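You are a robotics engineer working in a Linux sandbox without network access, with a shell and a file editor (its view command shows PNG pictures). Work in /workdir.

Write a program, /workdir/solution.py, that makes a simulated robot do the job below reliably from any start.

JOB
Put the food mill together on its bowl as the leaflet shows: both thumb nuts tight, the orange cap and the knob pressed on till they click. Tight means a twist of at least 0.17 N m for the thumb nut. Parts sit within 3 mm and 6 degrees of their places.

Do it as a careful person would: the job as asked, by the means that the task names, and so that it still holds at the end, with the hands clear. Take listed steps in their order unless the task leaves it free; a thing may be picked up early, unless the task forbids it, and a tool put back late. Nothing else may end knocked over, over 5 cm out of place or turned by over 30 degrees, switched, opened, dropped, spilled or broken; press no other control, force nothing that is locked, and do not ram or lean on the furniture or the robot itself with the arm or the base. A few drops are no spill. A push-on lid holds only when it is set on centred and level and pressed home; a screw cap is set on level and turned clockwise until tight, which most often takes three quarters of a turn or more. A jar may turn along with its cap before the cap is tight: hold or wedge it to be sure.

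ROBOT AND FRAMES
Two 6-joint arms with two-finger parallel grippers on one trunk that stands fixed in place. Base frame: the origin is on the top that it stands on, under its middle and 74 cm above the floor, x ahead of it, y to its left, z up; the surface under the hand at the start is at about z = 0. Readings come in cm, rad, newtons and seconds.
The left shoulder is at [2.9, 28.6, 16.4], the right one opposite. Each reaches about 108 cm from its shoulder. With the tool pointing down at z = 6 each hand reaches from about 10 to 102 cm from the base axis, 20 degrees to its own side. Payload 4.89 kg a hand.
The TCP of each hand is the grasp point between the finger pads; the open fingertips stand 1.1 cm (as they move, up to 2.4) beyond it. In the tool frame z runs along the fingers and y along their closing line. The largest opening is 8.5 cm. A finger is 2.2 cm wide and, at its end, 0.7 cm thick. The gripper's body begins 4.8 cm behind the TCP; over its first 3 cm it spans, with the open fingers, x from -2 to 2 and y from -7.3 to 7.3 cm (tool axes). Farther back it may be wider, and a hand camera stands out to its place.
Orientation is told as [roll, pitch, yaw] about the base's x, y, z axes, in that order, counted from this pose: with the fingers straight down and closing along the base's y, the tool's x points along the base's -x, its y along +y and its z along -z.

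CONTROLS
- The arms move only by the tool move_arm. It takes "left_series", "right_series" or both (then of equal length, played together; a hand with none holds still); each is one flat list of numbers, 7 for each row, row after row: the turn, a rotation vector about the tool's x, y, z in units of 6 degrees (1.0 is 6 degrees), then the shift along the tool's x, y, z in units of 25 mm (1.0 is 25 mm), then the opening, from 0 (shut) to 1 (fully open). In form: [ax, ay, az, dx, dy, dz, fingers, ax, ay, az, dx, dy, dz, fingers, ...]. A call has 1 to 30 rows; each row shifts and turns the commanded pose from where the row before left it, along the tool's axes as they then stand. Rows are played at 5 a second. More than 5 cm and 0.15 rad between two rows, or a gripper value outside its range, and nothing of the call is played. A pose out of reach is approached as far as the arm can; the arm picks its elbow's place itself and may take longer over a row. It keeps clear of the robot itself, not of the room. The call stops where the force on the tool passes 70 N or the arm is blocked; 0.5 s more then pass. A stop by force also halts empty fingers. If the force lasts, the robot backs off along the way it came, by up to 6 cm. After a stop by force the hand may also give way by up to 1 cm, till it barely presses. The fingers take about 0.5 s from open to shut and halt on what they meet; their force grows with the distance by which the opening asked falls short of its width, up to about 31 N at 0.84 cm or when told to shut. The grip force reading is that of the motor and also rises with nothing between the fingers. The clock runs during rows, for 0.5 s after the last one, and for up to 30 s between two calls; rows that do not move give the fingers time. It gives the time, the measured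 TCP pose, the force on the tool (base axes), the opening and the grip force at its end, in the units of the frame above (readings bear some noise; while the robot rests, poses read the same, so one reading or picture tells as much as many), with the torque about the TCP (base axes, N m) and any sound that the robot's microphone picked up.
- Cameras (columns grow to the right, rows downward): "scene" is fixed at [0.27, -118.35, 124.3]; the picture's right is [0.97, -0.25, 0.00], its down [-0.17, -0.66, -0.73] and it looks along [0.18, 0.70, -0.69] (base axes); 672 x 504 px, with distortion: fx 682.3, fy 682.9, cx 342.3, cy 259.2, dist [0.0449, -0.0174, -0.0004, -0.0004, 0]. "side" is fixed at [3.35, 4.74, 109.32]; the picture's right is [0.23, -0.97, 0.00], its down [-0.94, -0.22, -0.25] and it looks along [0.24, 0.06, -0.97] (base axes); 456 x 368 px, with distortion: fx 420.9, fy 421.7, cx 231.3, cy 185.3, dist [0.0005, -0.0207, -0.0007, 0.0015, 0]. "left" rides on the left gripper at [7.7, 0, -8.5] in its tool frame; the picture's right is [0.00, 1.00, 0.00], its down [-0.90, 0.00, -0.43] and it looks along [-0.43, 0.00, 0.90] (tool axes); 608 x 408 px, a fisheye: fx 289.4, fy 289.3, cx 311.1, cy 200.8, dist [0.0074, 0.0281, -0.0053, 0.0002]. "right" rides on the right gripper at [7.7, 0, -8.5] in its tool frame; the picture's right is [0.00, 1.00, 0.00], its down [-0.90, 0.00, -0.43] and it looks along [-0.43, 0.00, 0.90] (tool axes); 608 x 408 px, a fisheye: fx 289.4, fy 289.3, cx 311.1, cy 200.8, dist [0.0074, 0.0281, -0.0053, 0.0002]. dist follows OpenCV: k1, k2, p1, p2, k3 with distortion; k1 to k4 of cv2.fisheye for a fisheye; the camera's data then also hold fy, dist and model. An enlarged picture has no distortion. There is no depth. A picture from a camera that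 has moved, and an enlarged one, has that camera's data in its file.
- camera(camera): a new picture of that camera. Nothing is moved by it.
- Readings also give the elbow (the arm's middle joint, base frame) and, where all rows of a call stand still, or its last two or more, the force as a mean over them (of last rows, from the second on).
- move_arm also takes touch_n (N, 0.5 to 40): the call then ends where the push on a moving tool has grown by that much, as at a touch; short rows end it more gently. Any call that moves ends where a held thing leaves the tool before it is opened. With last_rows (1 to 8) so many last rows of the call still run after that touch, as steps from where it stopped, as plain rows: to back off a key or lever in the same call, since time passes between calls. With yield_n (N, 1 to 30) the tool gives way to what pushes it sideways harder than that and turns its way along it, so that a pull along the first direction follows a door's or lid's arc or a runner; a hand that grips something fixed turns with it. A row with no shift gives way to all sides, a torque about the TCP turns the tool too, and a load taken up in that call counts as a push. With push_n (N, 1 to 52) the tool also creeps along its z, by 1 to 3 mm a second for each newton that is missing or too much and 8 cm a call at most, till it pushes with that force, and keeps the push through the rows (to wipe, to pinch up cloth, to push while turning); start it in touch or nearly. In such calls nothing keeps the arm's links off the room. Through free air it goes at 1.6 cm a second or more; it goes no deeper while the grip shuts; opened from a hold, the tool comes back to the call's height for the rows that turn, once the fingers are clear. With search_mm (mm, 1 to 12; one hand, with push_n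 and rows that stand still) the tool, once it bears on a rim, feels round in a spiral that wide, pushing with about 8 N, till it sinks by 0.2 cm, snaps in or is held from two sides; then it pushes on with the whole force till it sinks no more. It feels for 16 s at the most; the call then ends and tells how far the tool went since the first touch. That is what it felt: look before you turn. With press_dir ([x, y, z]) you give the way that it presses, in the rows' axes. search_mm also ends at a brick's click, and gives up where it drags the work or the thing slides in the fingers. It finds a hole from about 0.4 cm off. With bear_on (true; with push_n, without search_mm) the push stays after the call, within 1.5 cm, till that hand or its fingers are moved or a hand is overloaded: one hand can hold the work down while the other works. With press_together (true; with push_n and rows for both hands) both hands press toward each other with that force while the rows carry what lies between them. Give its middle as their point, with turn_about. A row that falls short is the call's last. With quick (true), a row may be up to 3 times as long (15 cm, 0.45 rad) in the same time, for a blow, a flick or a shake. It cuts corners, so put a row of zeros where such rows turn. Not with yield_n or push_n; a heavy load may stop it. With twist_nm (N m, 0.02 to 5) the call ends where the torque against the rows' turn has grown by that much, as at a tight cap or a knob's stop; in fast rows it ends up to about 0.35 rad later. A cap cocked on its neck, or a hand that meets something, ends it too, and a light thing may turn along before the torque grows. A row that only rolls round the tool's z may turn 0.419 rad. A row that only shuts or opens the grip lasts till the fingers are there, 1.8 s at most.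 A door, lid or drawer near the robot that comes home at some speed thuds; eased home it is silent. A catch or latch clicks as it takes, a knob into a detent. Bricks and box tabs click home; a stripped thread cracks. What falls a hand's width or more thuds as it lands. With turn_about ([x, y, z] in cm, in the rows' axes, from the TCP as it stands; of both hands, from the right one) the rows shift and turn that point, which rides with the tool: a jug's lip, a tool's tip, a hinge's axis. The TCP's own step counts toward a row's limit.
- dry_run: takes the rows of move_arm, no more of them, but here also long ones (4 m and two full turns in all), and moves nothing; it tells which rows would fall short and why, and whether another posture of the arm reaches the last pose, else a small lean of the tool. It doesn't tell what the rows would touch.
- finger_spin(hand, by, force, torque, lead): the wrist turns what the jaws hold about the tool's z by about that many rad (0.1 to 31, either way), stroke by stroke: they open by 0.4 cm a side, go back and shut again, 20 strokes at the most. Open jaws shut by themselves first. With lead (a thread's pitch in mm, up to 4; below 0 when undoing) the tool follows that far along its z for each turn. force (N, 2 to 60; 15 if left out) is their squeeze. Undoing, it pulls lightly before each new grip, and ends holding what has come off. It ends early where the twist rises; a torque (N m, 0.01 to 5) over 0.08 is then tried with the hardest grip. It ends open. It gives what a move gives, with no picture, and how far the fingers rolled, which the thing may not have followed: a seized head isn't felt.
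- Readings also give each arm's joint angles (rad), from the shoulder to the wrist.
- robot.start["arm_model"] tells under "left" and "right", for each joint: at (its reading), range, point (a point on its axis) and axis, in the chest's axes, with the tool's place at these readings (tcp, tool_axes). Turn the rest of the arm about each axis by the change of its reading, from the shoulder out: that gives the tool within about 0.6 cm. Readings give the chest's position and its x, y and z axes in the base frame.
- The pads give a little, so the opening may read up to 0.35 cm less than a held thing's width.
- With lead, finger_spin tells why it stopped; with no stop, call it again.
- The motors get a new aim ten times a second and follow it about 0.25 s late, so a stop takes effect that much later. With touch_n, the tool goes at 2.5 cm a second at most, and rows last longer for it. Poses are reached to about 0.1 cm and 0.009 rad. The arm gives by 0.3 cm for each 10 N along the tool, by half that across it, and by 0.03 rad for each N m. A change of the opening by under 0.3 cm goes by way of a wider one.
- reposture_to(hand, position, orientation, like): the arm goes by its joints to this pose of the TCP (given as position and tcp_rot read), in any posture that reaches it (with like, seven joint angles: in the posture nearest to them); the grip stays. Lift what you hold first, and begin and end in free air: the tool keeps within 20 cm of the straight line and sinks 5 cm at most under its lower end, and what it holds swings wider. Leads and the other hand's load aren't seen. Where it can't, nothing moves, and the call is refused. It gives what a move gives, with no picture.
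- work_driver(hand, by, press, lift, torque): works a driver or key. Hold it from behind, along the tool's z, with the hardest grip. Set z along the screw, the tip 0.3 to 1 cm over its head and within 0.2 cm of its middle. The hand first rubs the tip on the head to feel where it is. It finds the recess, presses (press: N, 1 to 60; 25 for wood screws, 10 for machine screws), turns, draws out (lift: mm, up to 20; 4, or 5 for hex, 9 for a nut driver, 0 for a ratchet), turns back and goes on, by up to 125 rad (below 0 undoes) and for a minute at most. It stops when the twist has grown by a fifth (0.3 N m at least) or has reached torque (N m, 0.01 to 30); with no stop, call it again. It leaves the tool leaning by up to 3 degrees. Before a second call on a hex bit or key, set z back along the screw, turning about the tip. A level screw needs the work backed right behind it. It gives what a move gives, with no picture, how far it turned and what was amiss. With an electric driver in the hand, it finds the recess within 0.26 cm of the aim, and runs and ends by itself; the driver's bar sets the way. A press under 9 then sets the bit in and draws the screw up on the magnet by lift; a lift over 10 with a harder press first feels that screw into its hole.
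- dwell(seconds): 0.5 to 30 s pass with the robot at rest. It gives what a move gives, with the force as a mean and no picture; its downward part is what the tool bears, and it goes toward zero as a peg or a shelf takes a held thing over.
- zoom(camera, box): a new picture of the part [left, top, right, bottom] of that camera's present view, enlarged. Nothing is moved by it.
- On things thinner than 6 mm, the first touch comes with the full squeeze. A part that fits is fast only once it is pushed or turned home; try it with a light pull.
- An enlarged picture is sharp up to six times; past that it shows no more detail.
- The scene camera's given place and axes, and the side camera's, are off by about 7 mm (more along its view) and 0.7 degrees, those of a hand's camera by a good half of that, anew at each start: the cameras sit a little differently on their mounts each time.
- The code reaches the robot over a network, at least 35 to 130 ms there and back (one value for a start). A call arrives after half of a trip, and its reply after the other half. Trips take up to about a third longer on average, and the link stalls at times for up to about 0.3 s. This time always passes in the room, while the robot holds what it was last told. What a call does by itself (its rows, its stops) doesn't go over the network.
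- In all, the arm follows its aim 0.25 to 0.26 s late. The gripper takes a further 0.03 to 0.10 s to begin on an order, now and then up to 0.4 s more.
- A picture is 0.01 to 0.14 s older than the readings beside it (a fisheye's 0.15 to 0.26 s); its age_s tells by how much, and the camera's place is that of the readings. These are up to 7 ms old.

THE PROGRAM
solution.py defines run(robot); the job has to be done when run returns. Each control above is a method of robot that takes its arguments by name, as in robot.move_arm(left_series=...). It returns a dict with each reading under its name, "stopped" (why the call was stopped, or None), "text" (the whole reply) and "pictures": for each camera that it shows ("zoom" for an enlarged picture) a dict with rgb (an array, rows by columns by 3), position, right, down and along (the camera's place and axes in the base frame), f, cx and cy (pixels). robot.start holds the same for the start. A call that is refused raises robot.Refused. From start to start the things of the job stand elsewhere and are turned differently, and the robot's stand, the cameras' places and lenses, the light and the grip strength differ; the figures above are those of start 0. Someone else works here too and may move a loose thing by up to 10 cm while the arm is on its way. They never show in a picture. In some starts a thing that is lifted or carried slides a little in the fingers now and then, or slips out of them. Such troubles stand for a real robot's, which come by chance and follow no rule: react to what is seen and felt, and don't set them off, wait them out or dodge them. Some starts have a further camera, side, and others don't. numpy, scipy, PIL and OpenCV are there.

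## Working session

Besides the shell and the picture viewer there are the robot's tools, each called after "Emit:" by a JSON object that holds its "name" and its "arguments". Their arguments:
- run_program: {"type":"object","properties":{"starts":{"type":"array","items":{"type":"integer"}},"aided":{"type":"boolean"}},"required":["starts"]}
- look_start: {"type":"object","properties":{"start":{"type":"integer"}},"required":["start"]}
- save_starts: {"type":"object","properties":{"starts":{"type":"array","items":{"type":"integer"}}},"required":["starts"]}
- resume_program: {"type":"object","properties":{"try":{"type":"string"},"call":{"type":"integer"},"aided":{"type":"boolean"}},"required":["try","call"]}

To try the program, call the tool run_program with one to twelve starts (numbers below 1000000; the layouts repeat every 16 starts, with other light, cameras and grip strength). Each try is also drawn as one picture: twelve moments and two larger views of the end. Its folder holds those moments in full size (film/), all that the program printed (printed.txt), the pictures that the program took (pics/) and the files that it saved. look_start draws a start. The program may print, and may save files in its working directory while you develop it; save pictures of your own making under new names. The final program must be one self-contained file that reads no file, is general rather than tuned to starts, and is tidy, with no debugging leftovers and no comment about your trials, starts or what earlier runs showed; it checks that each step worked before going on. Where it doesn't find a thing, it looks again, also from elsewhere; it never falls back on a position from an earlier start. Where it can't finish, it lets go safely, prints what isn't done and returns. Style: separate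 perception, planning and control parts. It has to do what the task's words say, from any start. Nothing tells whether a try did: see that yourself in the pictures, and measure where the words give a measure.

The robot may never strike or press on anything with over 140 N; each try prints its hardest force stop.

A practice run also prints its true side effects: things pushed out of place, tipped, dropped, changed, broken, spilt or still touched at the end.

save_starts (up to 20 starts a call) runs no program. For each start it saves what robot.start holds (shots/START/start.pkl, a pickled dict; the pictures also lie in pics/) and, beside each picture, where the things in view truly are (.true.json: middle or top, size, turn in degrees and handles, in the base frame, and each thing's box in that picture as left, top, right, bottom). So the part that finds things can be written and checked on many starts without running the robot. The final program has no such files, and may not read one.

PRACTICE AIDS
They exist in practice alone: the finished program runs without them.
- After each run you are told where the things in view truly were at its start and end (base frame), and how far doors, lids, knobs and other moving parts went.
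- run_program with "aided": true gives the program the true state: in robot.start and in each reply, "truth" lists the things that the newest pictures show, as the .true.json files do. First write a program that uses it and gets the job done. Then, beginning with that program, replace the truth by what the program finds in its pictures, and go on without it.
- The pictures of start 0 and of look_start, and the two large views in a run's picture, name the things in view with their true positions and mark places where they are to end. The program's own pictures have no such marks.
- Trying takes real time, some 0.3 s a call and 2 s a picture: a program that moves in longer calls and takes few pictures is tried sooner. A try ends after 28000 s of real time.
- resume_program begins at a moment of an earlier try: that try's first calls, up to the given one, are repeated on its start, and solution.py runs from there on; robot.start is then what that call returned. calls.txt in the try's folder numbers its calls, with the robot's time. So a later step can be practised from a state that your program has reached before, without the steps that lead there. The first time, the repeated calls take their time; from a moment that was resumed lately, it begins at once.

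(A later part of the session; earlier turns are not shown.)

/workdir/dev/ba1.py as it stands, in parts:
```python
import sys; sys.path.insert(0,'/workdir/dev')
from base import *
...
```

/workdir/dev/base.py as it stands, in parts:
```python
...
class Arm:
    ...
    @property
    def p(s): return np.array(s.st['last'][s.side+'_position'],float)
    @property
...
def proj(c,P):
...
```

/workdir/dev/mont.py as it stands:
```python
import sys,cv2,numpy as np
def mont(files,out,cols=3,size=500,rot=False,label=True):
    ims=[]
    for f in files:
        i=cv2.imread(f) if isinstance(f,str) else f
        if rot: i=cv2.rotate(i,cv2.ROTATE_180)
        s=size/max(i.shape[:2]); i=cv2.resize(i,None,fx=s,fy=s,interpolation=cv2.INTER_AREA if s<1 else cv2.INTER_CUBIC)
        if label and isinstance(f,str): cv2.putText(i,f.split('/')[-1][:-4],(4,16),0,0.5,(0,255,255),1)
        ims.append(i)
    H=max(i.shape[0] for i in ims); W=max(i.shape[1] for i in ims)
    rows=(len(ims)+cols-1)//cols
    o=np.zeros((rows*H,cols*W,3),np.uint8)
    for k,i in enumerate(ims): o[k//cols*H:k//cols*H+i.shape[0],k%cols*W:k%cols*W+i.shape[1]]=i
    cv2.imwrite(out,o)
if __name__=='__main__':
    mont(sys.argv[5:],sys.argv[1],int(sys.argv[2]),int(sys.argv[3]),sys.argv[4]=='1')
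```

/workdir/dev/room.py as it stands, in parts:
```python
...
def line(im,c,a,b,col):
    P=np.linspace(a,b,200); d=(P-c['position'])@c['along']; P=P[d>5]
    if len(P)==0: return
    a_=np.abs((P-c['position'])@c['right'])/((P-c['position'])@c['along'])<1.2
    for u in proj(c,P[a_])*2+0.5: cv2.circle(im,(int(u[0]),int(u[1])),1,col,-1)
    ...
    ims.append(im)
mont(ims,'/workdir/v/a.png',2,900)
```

Emit:
{"name": "run_program", "arguments": {"starts": [0], "aided": true}}

```text
start 0: the program ran to its end; ended at 175 s after 157 calls; force stops 0; side effects: none; picture: runs/007_start0/film.png
truly, at the start (base frame, cm): puree bowl middle [27.5, 8.9, 3.5], turned 100.0 degrees; mill hopper middle [42.8, 44.4, 4.6], turned 131.0 degrees; sieve disc middle [35.6, 24.8, 1.7], turned -90.0 degrees; mill paddle middle [12.3, -10.9, 4.7], turned 161.0 degrees; spacer sleeve middle [25.8, -35.4, 1.8], turned -9.0 degrees; bridge bar middle [35.0, -18.0, 1.6], turned -90.0 degrees; mill crank middle [42.7, 1.8, 1.2], turned -59.0 degrees; thumb nut middle [50.6, -18.3, 0.8], turned 64.0 degrees; thumb nut middle [44.4, 12.8, 0.8], turned -160.0 degrees; shaft cap middle [30.6, -34.2, 0.8], turned 89.0 degrees; crank knob middle [26.9, -2.2, 1.7], turned 168.0 degrees; crank tray middle [38.0, -18.0, 1.2], turned -90.0 degrees; food mill leaflet middle [62.5, 7.4, 13.3], turned -91.0 degrees; hopper tray middle [39.6, 33.7, 0.6], turned -90.0 degrees
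truly, at the end (base frame, cm): puree bowl middle [27.5, 8.9, 3.5], turned 100.0 degrees; mill hopper middle [42.6, 44.5, 4.6], turned 130.0 degrees; sieve disc middle [35.1, 25.3, 1.7], turned -90.0 degrees; mill paddle middle [12.3, -10.9, 4.7], turned 161.0 degrees; spacer sleeve middle [25.8, -35.4, 1.8], turned -9.0 degrees; bridge bar middle [35.0, -18.0, 1.6], turned -90.0 degrees; mill crank middle [42.7, 1.8, 1.2], turned -59.0 degrees; thumb nut middle [50.6, -18.3, 0.8], turned 64.0 degrees; thumb nut middle [44.4, 12.8, 0.8], turned -160.0 degrees; shaft cap middle [30.6, -34.2, 0.8], turned 89.0 degrees; crank knob middle [26.9, -2.2, 1.7], turned 168.0 degrees; hopper tray middle [39.2, 33.8, 0.6], turned -91.0 degrees; food mill leaflet middle [62.5, 7.4, 13.3], turned -91.0 degrees
 out of reach, approached as far as the arm can': 'row 2 (row 2: joint 6 at its end (1 is at the shoulder); short by 2.3 cm and 0.017 rad)'}
   EXTRA {'right hand out of reach, approached as far as the arm can': 'row 1 (row 1: joint 6 at its end (1 is at the shoulder); short by 3.5 cm and 0.017 rad)'}
[ 14.32  12.35 -14.02] [0. 0. 0.]
   EXTRA {'right hand out of reach, approached as far as the arm can': 'row 5 (row 5: the arm would meet the other arm; short by 3.2 cm and 0.0 rad)'}
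[13.83 25.37 -4.24] [-14.32 -12.35  14.02]
   EXTRA {'right hand out of reach, approached as far as the arm can': 'row 1 (row 1: the arm would meet the other arm; short by 4.3 cm and 0.0 rad)'}
[13.84 25.36 -4.25] [-28.15 -37.72  18.26]
   EXTRA {'right hand out of reach, approached as far as the arm can': 'row 1 (row 1: the arm would meet the other arm; short by 4.1 cm and 0.0 rad)'}
[13.84 25.36 -4.25] [-41.99 -63.08  22.51]
   EXTRA {'right hand out of reach, approached as far as the arm can': 'row 1 (row 1: the arm would meet the other arm; short by 4.2 cm and 0.0 rad)'}
[13.84 25.36 -4.25] [-55.83 -88.44  26.76]
   EXTRA {'right hand out of reach, approached as far as the arm can': 'row 1 (row 1: the arm would meet the other arm; short by 4.3 cm and 0.0 rad)'}
[13.84 25.36 -4.25] [ -69.67 -113.8    31.01]
   EXTRA {'right hand out of reach, approached as far as the arm can': 'row 1 (row 1: the arm would meet the other arm; short by 4.1 cm and 0.0 rad)'}
dither
   EXTRA {'right hand out of reach, approached as far as the arm can': 'row 3 (row 3: joint 6 at its end (1 is at the shoulder); short by 1.3 cm and 0.017 rad)'}
   EXTRA {'right hand out of reach, approached as far as the arm can': 'row 1 (row 1: joint 6 at its end (1 is at the shoulder); short by 2.4 cm and 0.017 rad)'}
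[12.5   14.97  -7.01   0.018 -0.028 -2.293]
3 [12.49  14.99  -7.     0.018 -0.028 -2.291]
3 [12.49  14.99  -7.     0.018 -0.028 -2.291]
8 [12.49  14.99  -7.     0.018 -0.028 -2.291]
[ 1.95  24.76  -7.22   0.021 -0.032 -2.294]
3 [ 1.9   24.76  -7.26   0.019 -0.029 -2.291]
3 [ 1.91  24.76  -7.25   0.019 -0.029 -2.291]
8 [ 1.91  24.76  -7.25   0.019 -0.029 -2.291]
   EXTRA {'right hand out of reach, approached as far as the arm can': 'row 3 (row 3: joint 6 at its end (1 is at the shoulder); short by 2.3 cm and 0.017 rad)'}
[20.87  13.84  -6.75   0.021 -0.036 -2.309]
3 [20.82  13.85  -6.74   0.024 -0.038 -2.309]
3 [20.82  13.85  -6.74   0.024 -0.038 -2.309]
8 [20.82  13.85  -6.74   0.024 -0.038 -2.309]
```

```bash
cd /workdir; D=$(ls -d runs/* | tail -1); echo $D; cat $D/printed.txt | cut -c1-300; python3 dev/mont.py v/b.png 5 340 1 $D/{hop,nut,crank,pad}*.png
```

```text
runs/007_start0
   EXTRA {'left_mean force': [0.12, -0.02, -0.05], 'right_mean force': [-0.02, -0.08, 0.24]}
   EXTRA {'left_mean force': [0.2, 0.09, -0.05], 'right_mean force': [0.03, -0.13, -0.01]}
hop0 [40.786 42.686 21.614] [ 0.044 -0.046 -0.134 -0.001 -0.002 -0.001]
   EXTRA {'left_mean force': [0.18, 0.05, -0.26], 'right_mean force': [-0.02, -0.12, -0.09]}
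hop1 [35.832 30.275 16.114] [-0.282 -0.065  0.026  0.001  0.002 -0.003]
hop2 [42.072 30.815 11.251] [-0.102 -0.055  0.019 -0.003  0.002 -0.002]
hop3 [42.987 32.64  15.438] [ 0.073 -0.14  -0.128  0.001  0.001 -0.004]
hop4 [45.03  45.319 17.019] [-0.24  -0.029  0.031 -0.002 -0.001 -0.001]
   EXTRA {'left_mean force': [0.33, 0.02, -0.09], 'right_mean force': [0.05, -0.15, -0.09]}
nut0 [47.441 12.8    9.687] [ 0.009  0.02  -0.237  0.002 -0.    -0.002]
nut1 [42.197 16.615  7.254] [-0.047 -0.015 -0.274  0.001 -0.001  0.002]
crank0 [45.741  1.8    9.887] [ 0.059  0.07  -0.157 -0.002  0.    -0.004]
crank1 [40.497  5.615  7.454] [ 0.123  0.005  0.186 -0.    -0.     0.001]
   EXTRA {'left_mean force': [-0.06, 0.14, -0.42], 'right_mean force': [-0.03, -0.02, -0.06]}
pad0 [ 13.4   -14.832  18.135] [ 0.04  -0.058 -0.035  0.002 -0.002 -0.   ]
pad1 [18.595 -2.303 13.081] [-0.085 -0.057  0.089 -0.003  0.003 -0.001]
pad2 [16.782 -5.442 14.89 ] [-0.072 -0.098 -0.    -0.002  0.003 -0.001]
   EXTRA {'left_mean force': [-0.08, -0.12, 0.05], 'right_mean force': [0.09, -0.15, -0.08]}
   EXTRA {'left_mean force': [-0.02, -0.44, 0.06], 'right_mean force': [0.1, -0.09, 0.05]}
pad3 [ 22.423 -14.584  12.454] [-0.053  0.084 -0.094  0.    -0.004  0.   ]
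pad4 [ 14.107 -11.557  18.126] [ 0.023  0.107 -0.026  0.001  0.002  0.   ]
   EXTRA {'left_mean force': [-0.08, 0.34, 0.04], 'right_mean force': [0.05, -0.06, -0.19]}
sv00 [34.848 24.8   10.326] [ 0.102  0.01  -0.026  0.005  0.     0.   ]
sv01 [35.6   24.048 10.326] [-0.13  -0.068 -0.036  0.005  0.002 -0.004]
sv02 [35.6   21.229 10.393] [-0.14   0.031 -0.003  0.002  0.002 -0.003]
sv03 [33.115 25.238 11.519] [ 0.175 -0.168 -0.039  0.002 -0.001  0.002]
   EXTRA {'right hand out of reach, approached as far as the arm can': 'row 9 (row 9: joint 6 at its end (1 is at the shoulder); short by 0.2 cm and 0.122 rad)'}
sv04 [35.224 25.452 10.326] [-1.164 -0.052  0.034  0.     0.    -1.189]
   EXTRA {'right hand out of reach, approached as far as the arm can': 'row 1 (row 1: joint 6 at its end (1 is at the shoulder); short by 2.4 cm and 0.122 rad)'}
slow descents
start [  6.71   16.57  -14.38    0.006  -0.007  -2.227]
[  6.75   16.5   -14.37    0.008  -0.006  -2.227]
[  6.75   16.5   -14.46    0.008  -0.006  -2.227]
[  6.67   16.52  -14.46    0.008  -0.006  -2.227]
[  6.69   16.47  -14.43    0.008  -0.006  -2.227]
[  6.59   16.47  -14.38    0.008  -0.006  -2.227]
[  6.6    16.49  -14.37    0.008  -0.006  -2.227]
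[  6.66   16.37  -14.45    0.008  -0.006  -2.227]
[  6.62   16.39  -14.46    0.008  -0.006  -2.227]
start [  6.65   16.52  -14.45    0.008  -0.006  -2.227]
[  6.77   16.54  -14.42    0.008  -0.006  -2.227]
[  6.66   16.43  -14.38    0.008  -0.006  -2.227]
[  6.68   16.44  -14.33    0.006  -0.007  -2.227]
[  6.68   16.45  -14.37    0.006  -0.007  -2.227]
[  6.69   16.47  -14.41    0.008  -0.006  -2.227]
[  6.71   16.49  -14.4     0.008  -0.006  -2.227]
[  6.79   16.45  -14.33    0.008  -0.006  -2.227]
[  6.73   16.43  -14.45    0.006  -0.007  -2.227]
closed loop
[  6.73  16.26 -14.33] [0. 0. 0.]
   EXTRA {'right hand out of reach, approached as far as the arm can': 'row 2 (row 2: the arm would meet the other arm; short by 1.7 cm and 0.0 rad)'}
[  4.46  20.27 -10.82] [ -6.73 -16.26  14.33]
   EXTRA {'right hand out of reach, approached as far as the arm can': 'row 1 (row 1: the arm would meet the other arm; short by 3.9 cm and 0.0 rad)'}
[  4.46  20.24 -10.83] [-11.19 -36.53  25.15]
   EXTRA {'right hand out of reach, approached as far as the arm can': 'row 1 (row 1: the arm would meet the other arm; short by 3.8 cm and 0.0 rad)'}
[  4.46  20.24 -10.83] [-15.65 -56.77  35.98]
   EXTRA {'right hand out of reach, approached as far as the arm can': 'row 1 (row 1: the arm would meet the other arm; short by 3.7 cm and 0.0 rad)'}
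[  4.46  20.24 -10.83] [-20.11 -77.01  46.81]
   EXTRA {'right hand out of reach, approached as far as the arm can': 'row 1 (row 1: the arm would meet the other arm; short by 3.9 cm and 0.0 rad)'}
[  4.46  20.24 -10.83] [-24.57 -97.25  57.64]
   EXTRA {'right hand out of reach, approached as far as the arm can': 'row 1 (row 1: the arm would meet the other arm; short by 3.9 cm and 0.0 rad)'}
   EXTRA {'right hand out of reach, approached as far as the arm can': 'row 2 (row 2: joint 6 at its end (1 is at the shoulder); short by 2.3 cm and 0.017 rad)'}
[  4.68  22.92 -16.1 ] [0. 0. 0.]
   EXTRA {'right hand out of reach, approached as far as the arm can': 'row 2 (row 2: the arm would meet the other arm; short by 1.9 cm and 0.0 rad)'}
[  1.31  26.71 -12.6 ] [ -4.68 -22.92  16.1 ]
   EXTRA {'right hand out of reach, approached as far as the arm can': 'row 1 (row 1: the arm would meet the other arm; short by 4.1 cm and 0.0 rad)'}
[  1.33  26.7  -12.59] [ -5.99 -49.63  28.7 ]
   EXTRA {'right hand out of reach, approached as far as the arm can': 'row 1 (row 1: the arm would meet the other arm; short by 4.4 cm and 0.0 rad)'}
[  1.32  26.69 -12.6 ] [ -7.32 -76.33  41.29]
   EXTRA {'right hand out of reach, approached as far as the arm can': 'row 1 (row 1: the arm would meet the other arm; short by 4.1 cm and 0.0 rad)'}
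[  1.32  26.69 -12.6 ] [  -8.64 -103.02   53.89]
   EXTRA {'right hand out of reach, approached as far as the arm can': 'row 1 (row 1: the arm would meet the other arm; short by 4.2 cm and 0.0 rad)'}
[  1.32  26.69 -12.6 ] [  -9.96 -129.71   66.49]
   EXTRA {'right hand out of reach, approached as far as the arm can': 'row 1 (row 1: the arm would meet the other arm; short by 4.6 cm and 0.0 rad)'}
   EXTRA {'right hand out of reach, approached as far as the arm can': 'row 2 (row 2: joint 6 at its end (1 is at the shoulder); short by 2.3 cm and 0.017 rad)'}
   EXTRA {'right hand out of reach, approached as far as the arm can': 'row 1 (row 1: joint 6 at its end (1 is at the shoulder); short by 3.5 cm and 0.017 rad)'}
[ 14.32  12.35 -14.02] [0. 0. 0.]
   EXTRA {'right hand out of reach, approached as far as the arm can': 'row 5 (row 5: the arm would meet the other arm; short by 3.2 cm and 0.0 rad)'}
[13.83 25.37 -4.24] [-14.32 -12.35  14.02]
   EXTRA {'right hand out of reach, approached as far as the arm can': 'row 1 (row 1: the arm would meet the other arm; short by 4.3 cm and 0.0 rad)'}
[13.84 25.36 -4.25] [-28.15 -37.72  18.26]
   EXTRA {'right hand out of reach, approached as far as the arm can': 'row 1 (row 1: the arm would meet the other arm; short by 4.1 cm and 0.0 rad)'}
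[13.84 25.36 -4.25] [-41.99 -63.08  22.51]
   EXTRA {'right hand out of reach, approached as far as the arm can': 'row 1 (row 1: the arm would meet the other arm; short by 4.2 cm and 0.0 rad)'}
[13.84 25.36 -4.25] [-55.83 -88.44  26.76]
   EXTRA {'right hand out of reach, approached as far as the arm can': 'row 1 (row 1: the arm would meet the other arm; short by 4.3 cm and 0.0 rad)'}
[13.84 25.36 -4.25] [ -69.67 -113.8    31.01]
   EXTRA {'right hand out of reach, approached as far as the arm can': 'row 1 (row 1: the arm would meet the other arm; short by 4.1 cm and 0.0 rad)'}
dither
   EXTRA {'right hand out of reach, approached as far as the arm can': 'row 3 (row 3: joint 6 at its end (1 is at the shoulder); short by 1.3 cm and 0.017 rad)'}
   EXTRA {'right hand out of reach, approached as far as the arm can': 'row 1 (row 1: joint 6 at its end (1 is at the shoulder); short by 2.4 cm and 0.017 rad)'}
[12.5   14.97  -7.01   0.018 -0.028 -2.293]
3 [12.49  14.99  -7.     0.018 -0.028 -2.291]
3 [12.49  14.99  -7.     0.018 -0.028 -2.291]
8 [12.49  14.99  -7.     0.018 -0.028 -2.291]
[ 1.95  24.76  -7.22   0.021 -0.032 -2.294]
3 [ 1.9   24.76  -7.26   0.019 -0.029 -2.291]
3 [ 1.91  24.76  -7.25   0.019 -0.029 -2.291]
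8 [ 1.91  24.76  -7.25   0.019 -0.029 -2.291]
   EXTRA {'right hand out of reach, approached as far as the arm can': 'row 3 (row 3: joint 6 at its end (1 is at the shoulder); short by 2.3 cm and 0.017 rad)'}
[20.87  13.84  -6.75   0.021 -0.036 -2.309]
3 [20.82  13.85  -6.74   0.024 -0.038 -2.309]
3 [20.82  13.85  -6.74   0.024 -0.038 -2.309]
8 [20.82  13.85  -6.74   0.024 -0.038 -2.309]
```

View /workdir/v/b.png

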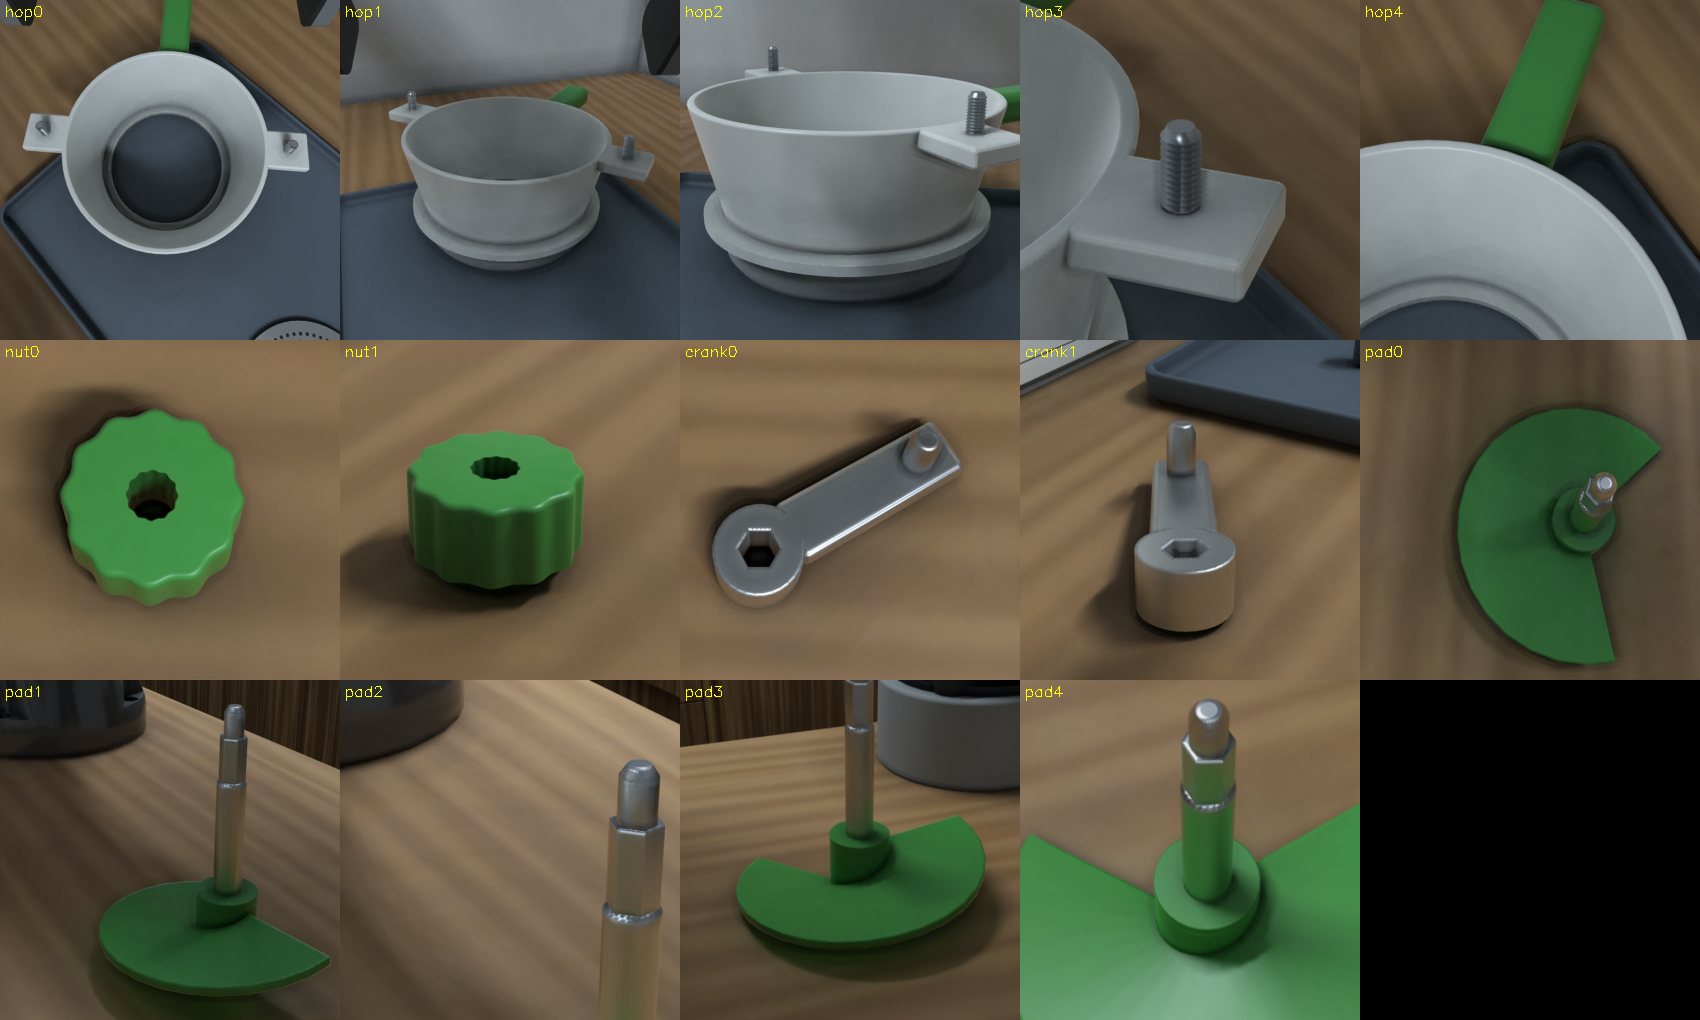

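```bash
cd /workdir; mkdir -p src; cat > dev/rect.py <<'EOF'
import sys; sys.path.insert(0,'/workdir/dev')
from base import *
from mont import mont
M0=np.array([[0,-.9022,-.4313],[1,0,0],[0,-.4313,.9022]])
CAL={'left':(np.array([-0.068,0.292,-0.233]),np.radians([0.408,-0.306,-0.136]))}
def cal(p,side='left'):
    C=np.c_[p['right'],p['down'],p['along']]; U,S,V=np.linalg.svd(C); C=U@V
    pos=p['tcp']+C@M0.T@[7.7,0,-8.45] if 'tcp' in p else p['position']+[0.045,-0.055,0.02]
    t,r=CAL[side]; pos=pos+C@t; C=C@Rot.from_rotvec(r).as_matrix()
    q=dict(p); q['position']=pos; q['right'],q['down'],q['along']=C.T
    return q
def plane(p,O,U,V,ru,rv,res,step):
    us=np.arange(ru[0],ru[1],res); vs=np.arange(rv[1],rv[0],-res)
    P=np.array(O)+us[None,:,None]*np.array(U)+vs[:,None,None]*np.array(V)
    m=proj(p,P.reshape(-1,3)).reshape(len(vs),len(us),2).astype(np.float32)
    im=cv2.remap(np.ascontiguousarray(p['rgb'][:,:,::-1]),m[...,0],m[...,1],cv2.INTER_CUBIC)
    ov=im.copy()
    for u in np.arange(np.ceil(ru[0]/step)*step,ru[1],step):
        x=int(round((u-ru[0])/res)); cv2.line(ov,(x,0),(x,len(vs)),(0,255,255),1); cv2.putText(im,f'{u:g}'[:4],(x+2,10),0,0.35,(0,255,255))
    for v in np.arange(np.ceil(rv[0]/step)*step,rv[1],step):
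        y=int(round((rv[1]-v)/res)); cv2.line(ov,(0,y),(len(us),y),(0,255,255),1); cv2.putText(im,f'{v:g}'[:4],(2,y-2),0,0.35,(0,255,255))
    return cv2.addWeighted(im,0.75,ov,0.25,0)
def side(p,O,ru,rv,res,step):
    d=np.array(O)-p['position']; d[2]=0; d/=np.linalg.norm(d)
    return plane(p,O,[d[1],-d[0],0],[0,0,1],ru,rv,res,step)
L=lambda f:pickle.load(open('/workdir/runs/'+f+'.pkl','rb'))
if __name__=='__main__':
    a=side(cal(L('007_start0/hop2')),[40.1,42.05,0.4],(-7.5,7.5),(-2,9),0.017,1)
    b=side(cal(L('007_start0/pad1')),[13.39,-11.27,0],(-2,2),(0,10),0.0155,0.5)
    c=side(cal(L('007_start0/pad2')),[13.39,-11.27,0],(-1.5,1.5),(6,10),0.0062,0.2)
    d=plane(cal(L('007_start0/hop0')),[40.1,42.05,7.4],[np.cos(2.286),np.sin(2.286),0],[-np.sin(2.286),np.cos(2.286),0],(-10,10),(-9,8),0.025,1)
    e=side(cal(L('003_start0/puree_bowl1')),[27.5,8.9,0],(-7,7),(-1,8),0.018,1)
    def hs(ims):
        H=max(i.shape[0] for i in ims); return np.hstack([np.pad(i,((0,H-i.shape[0]),(0,0),(0,0))) for i in ims])
    A,B=hs([a,b,c]),hs([d,e]); W=max(A.shape[1],B.shape[1])
    cv2.imwrite('/workdir/v/a.png',np.vstack([np.pad(i,((0,0),(0,W-i.shape[1]),(0,0))) for i in (A,B)]))
EOF
python3 dev/rect.py
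```

```text
(no output)
```

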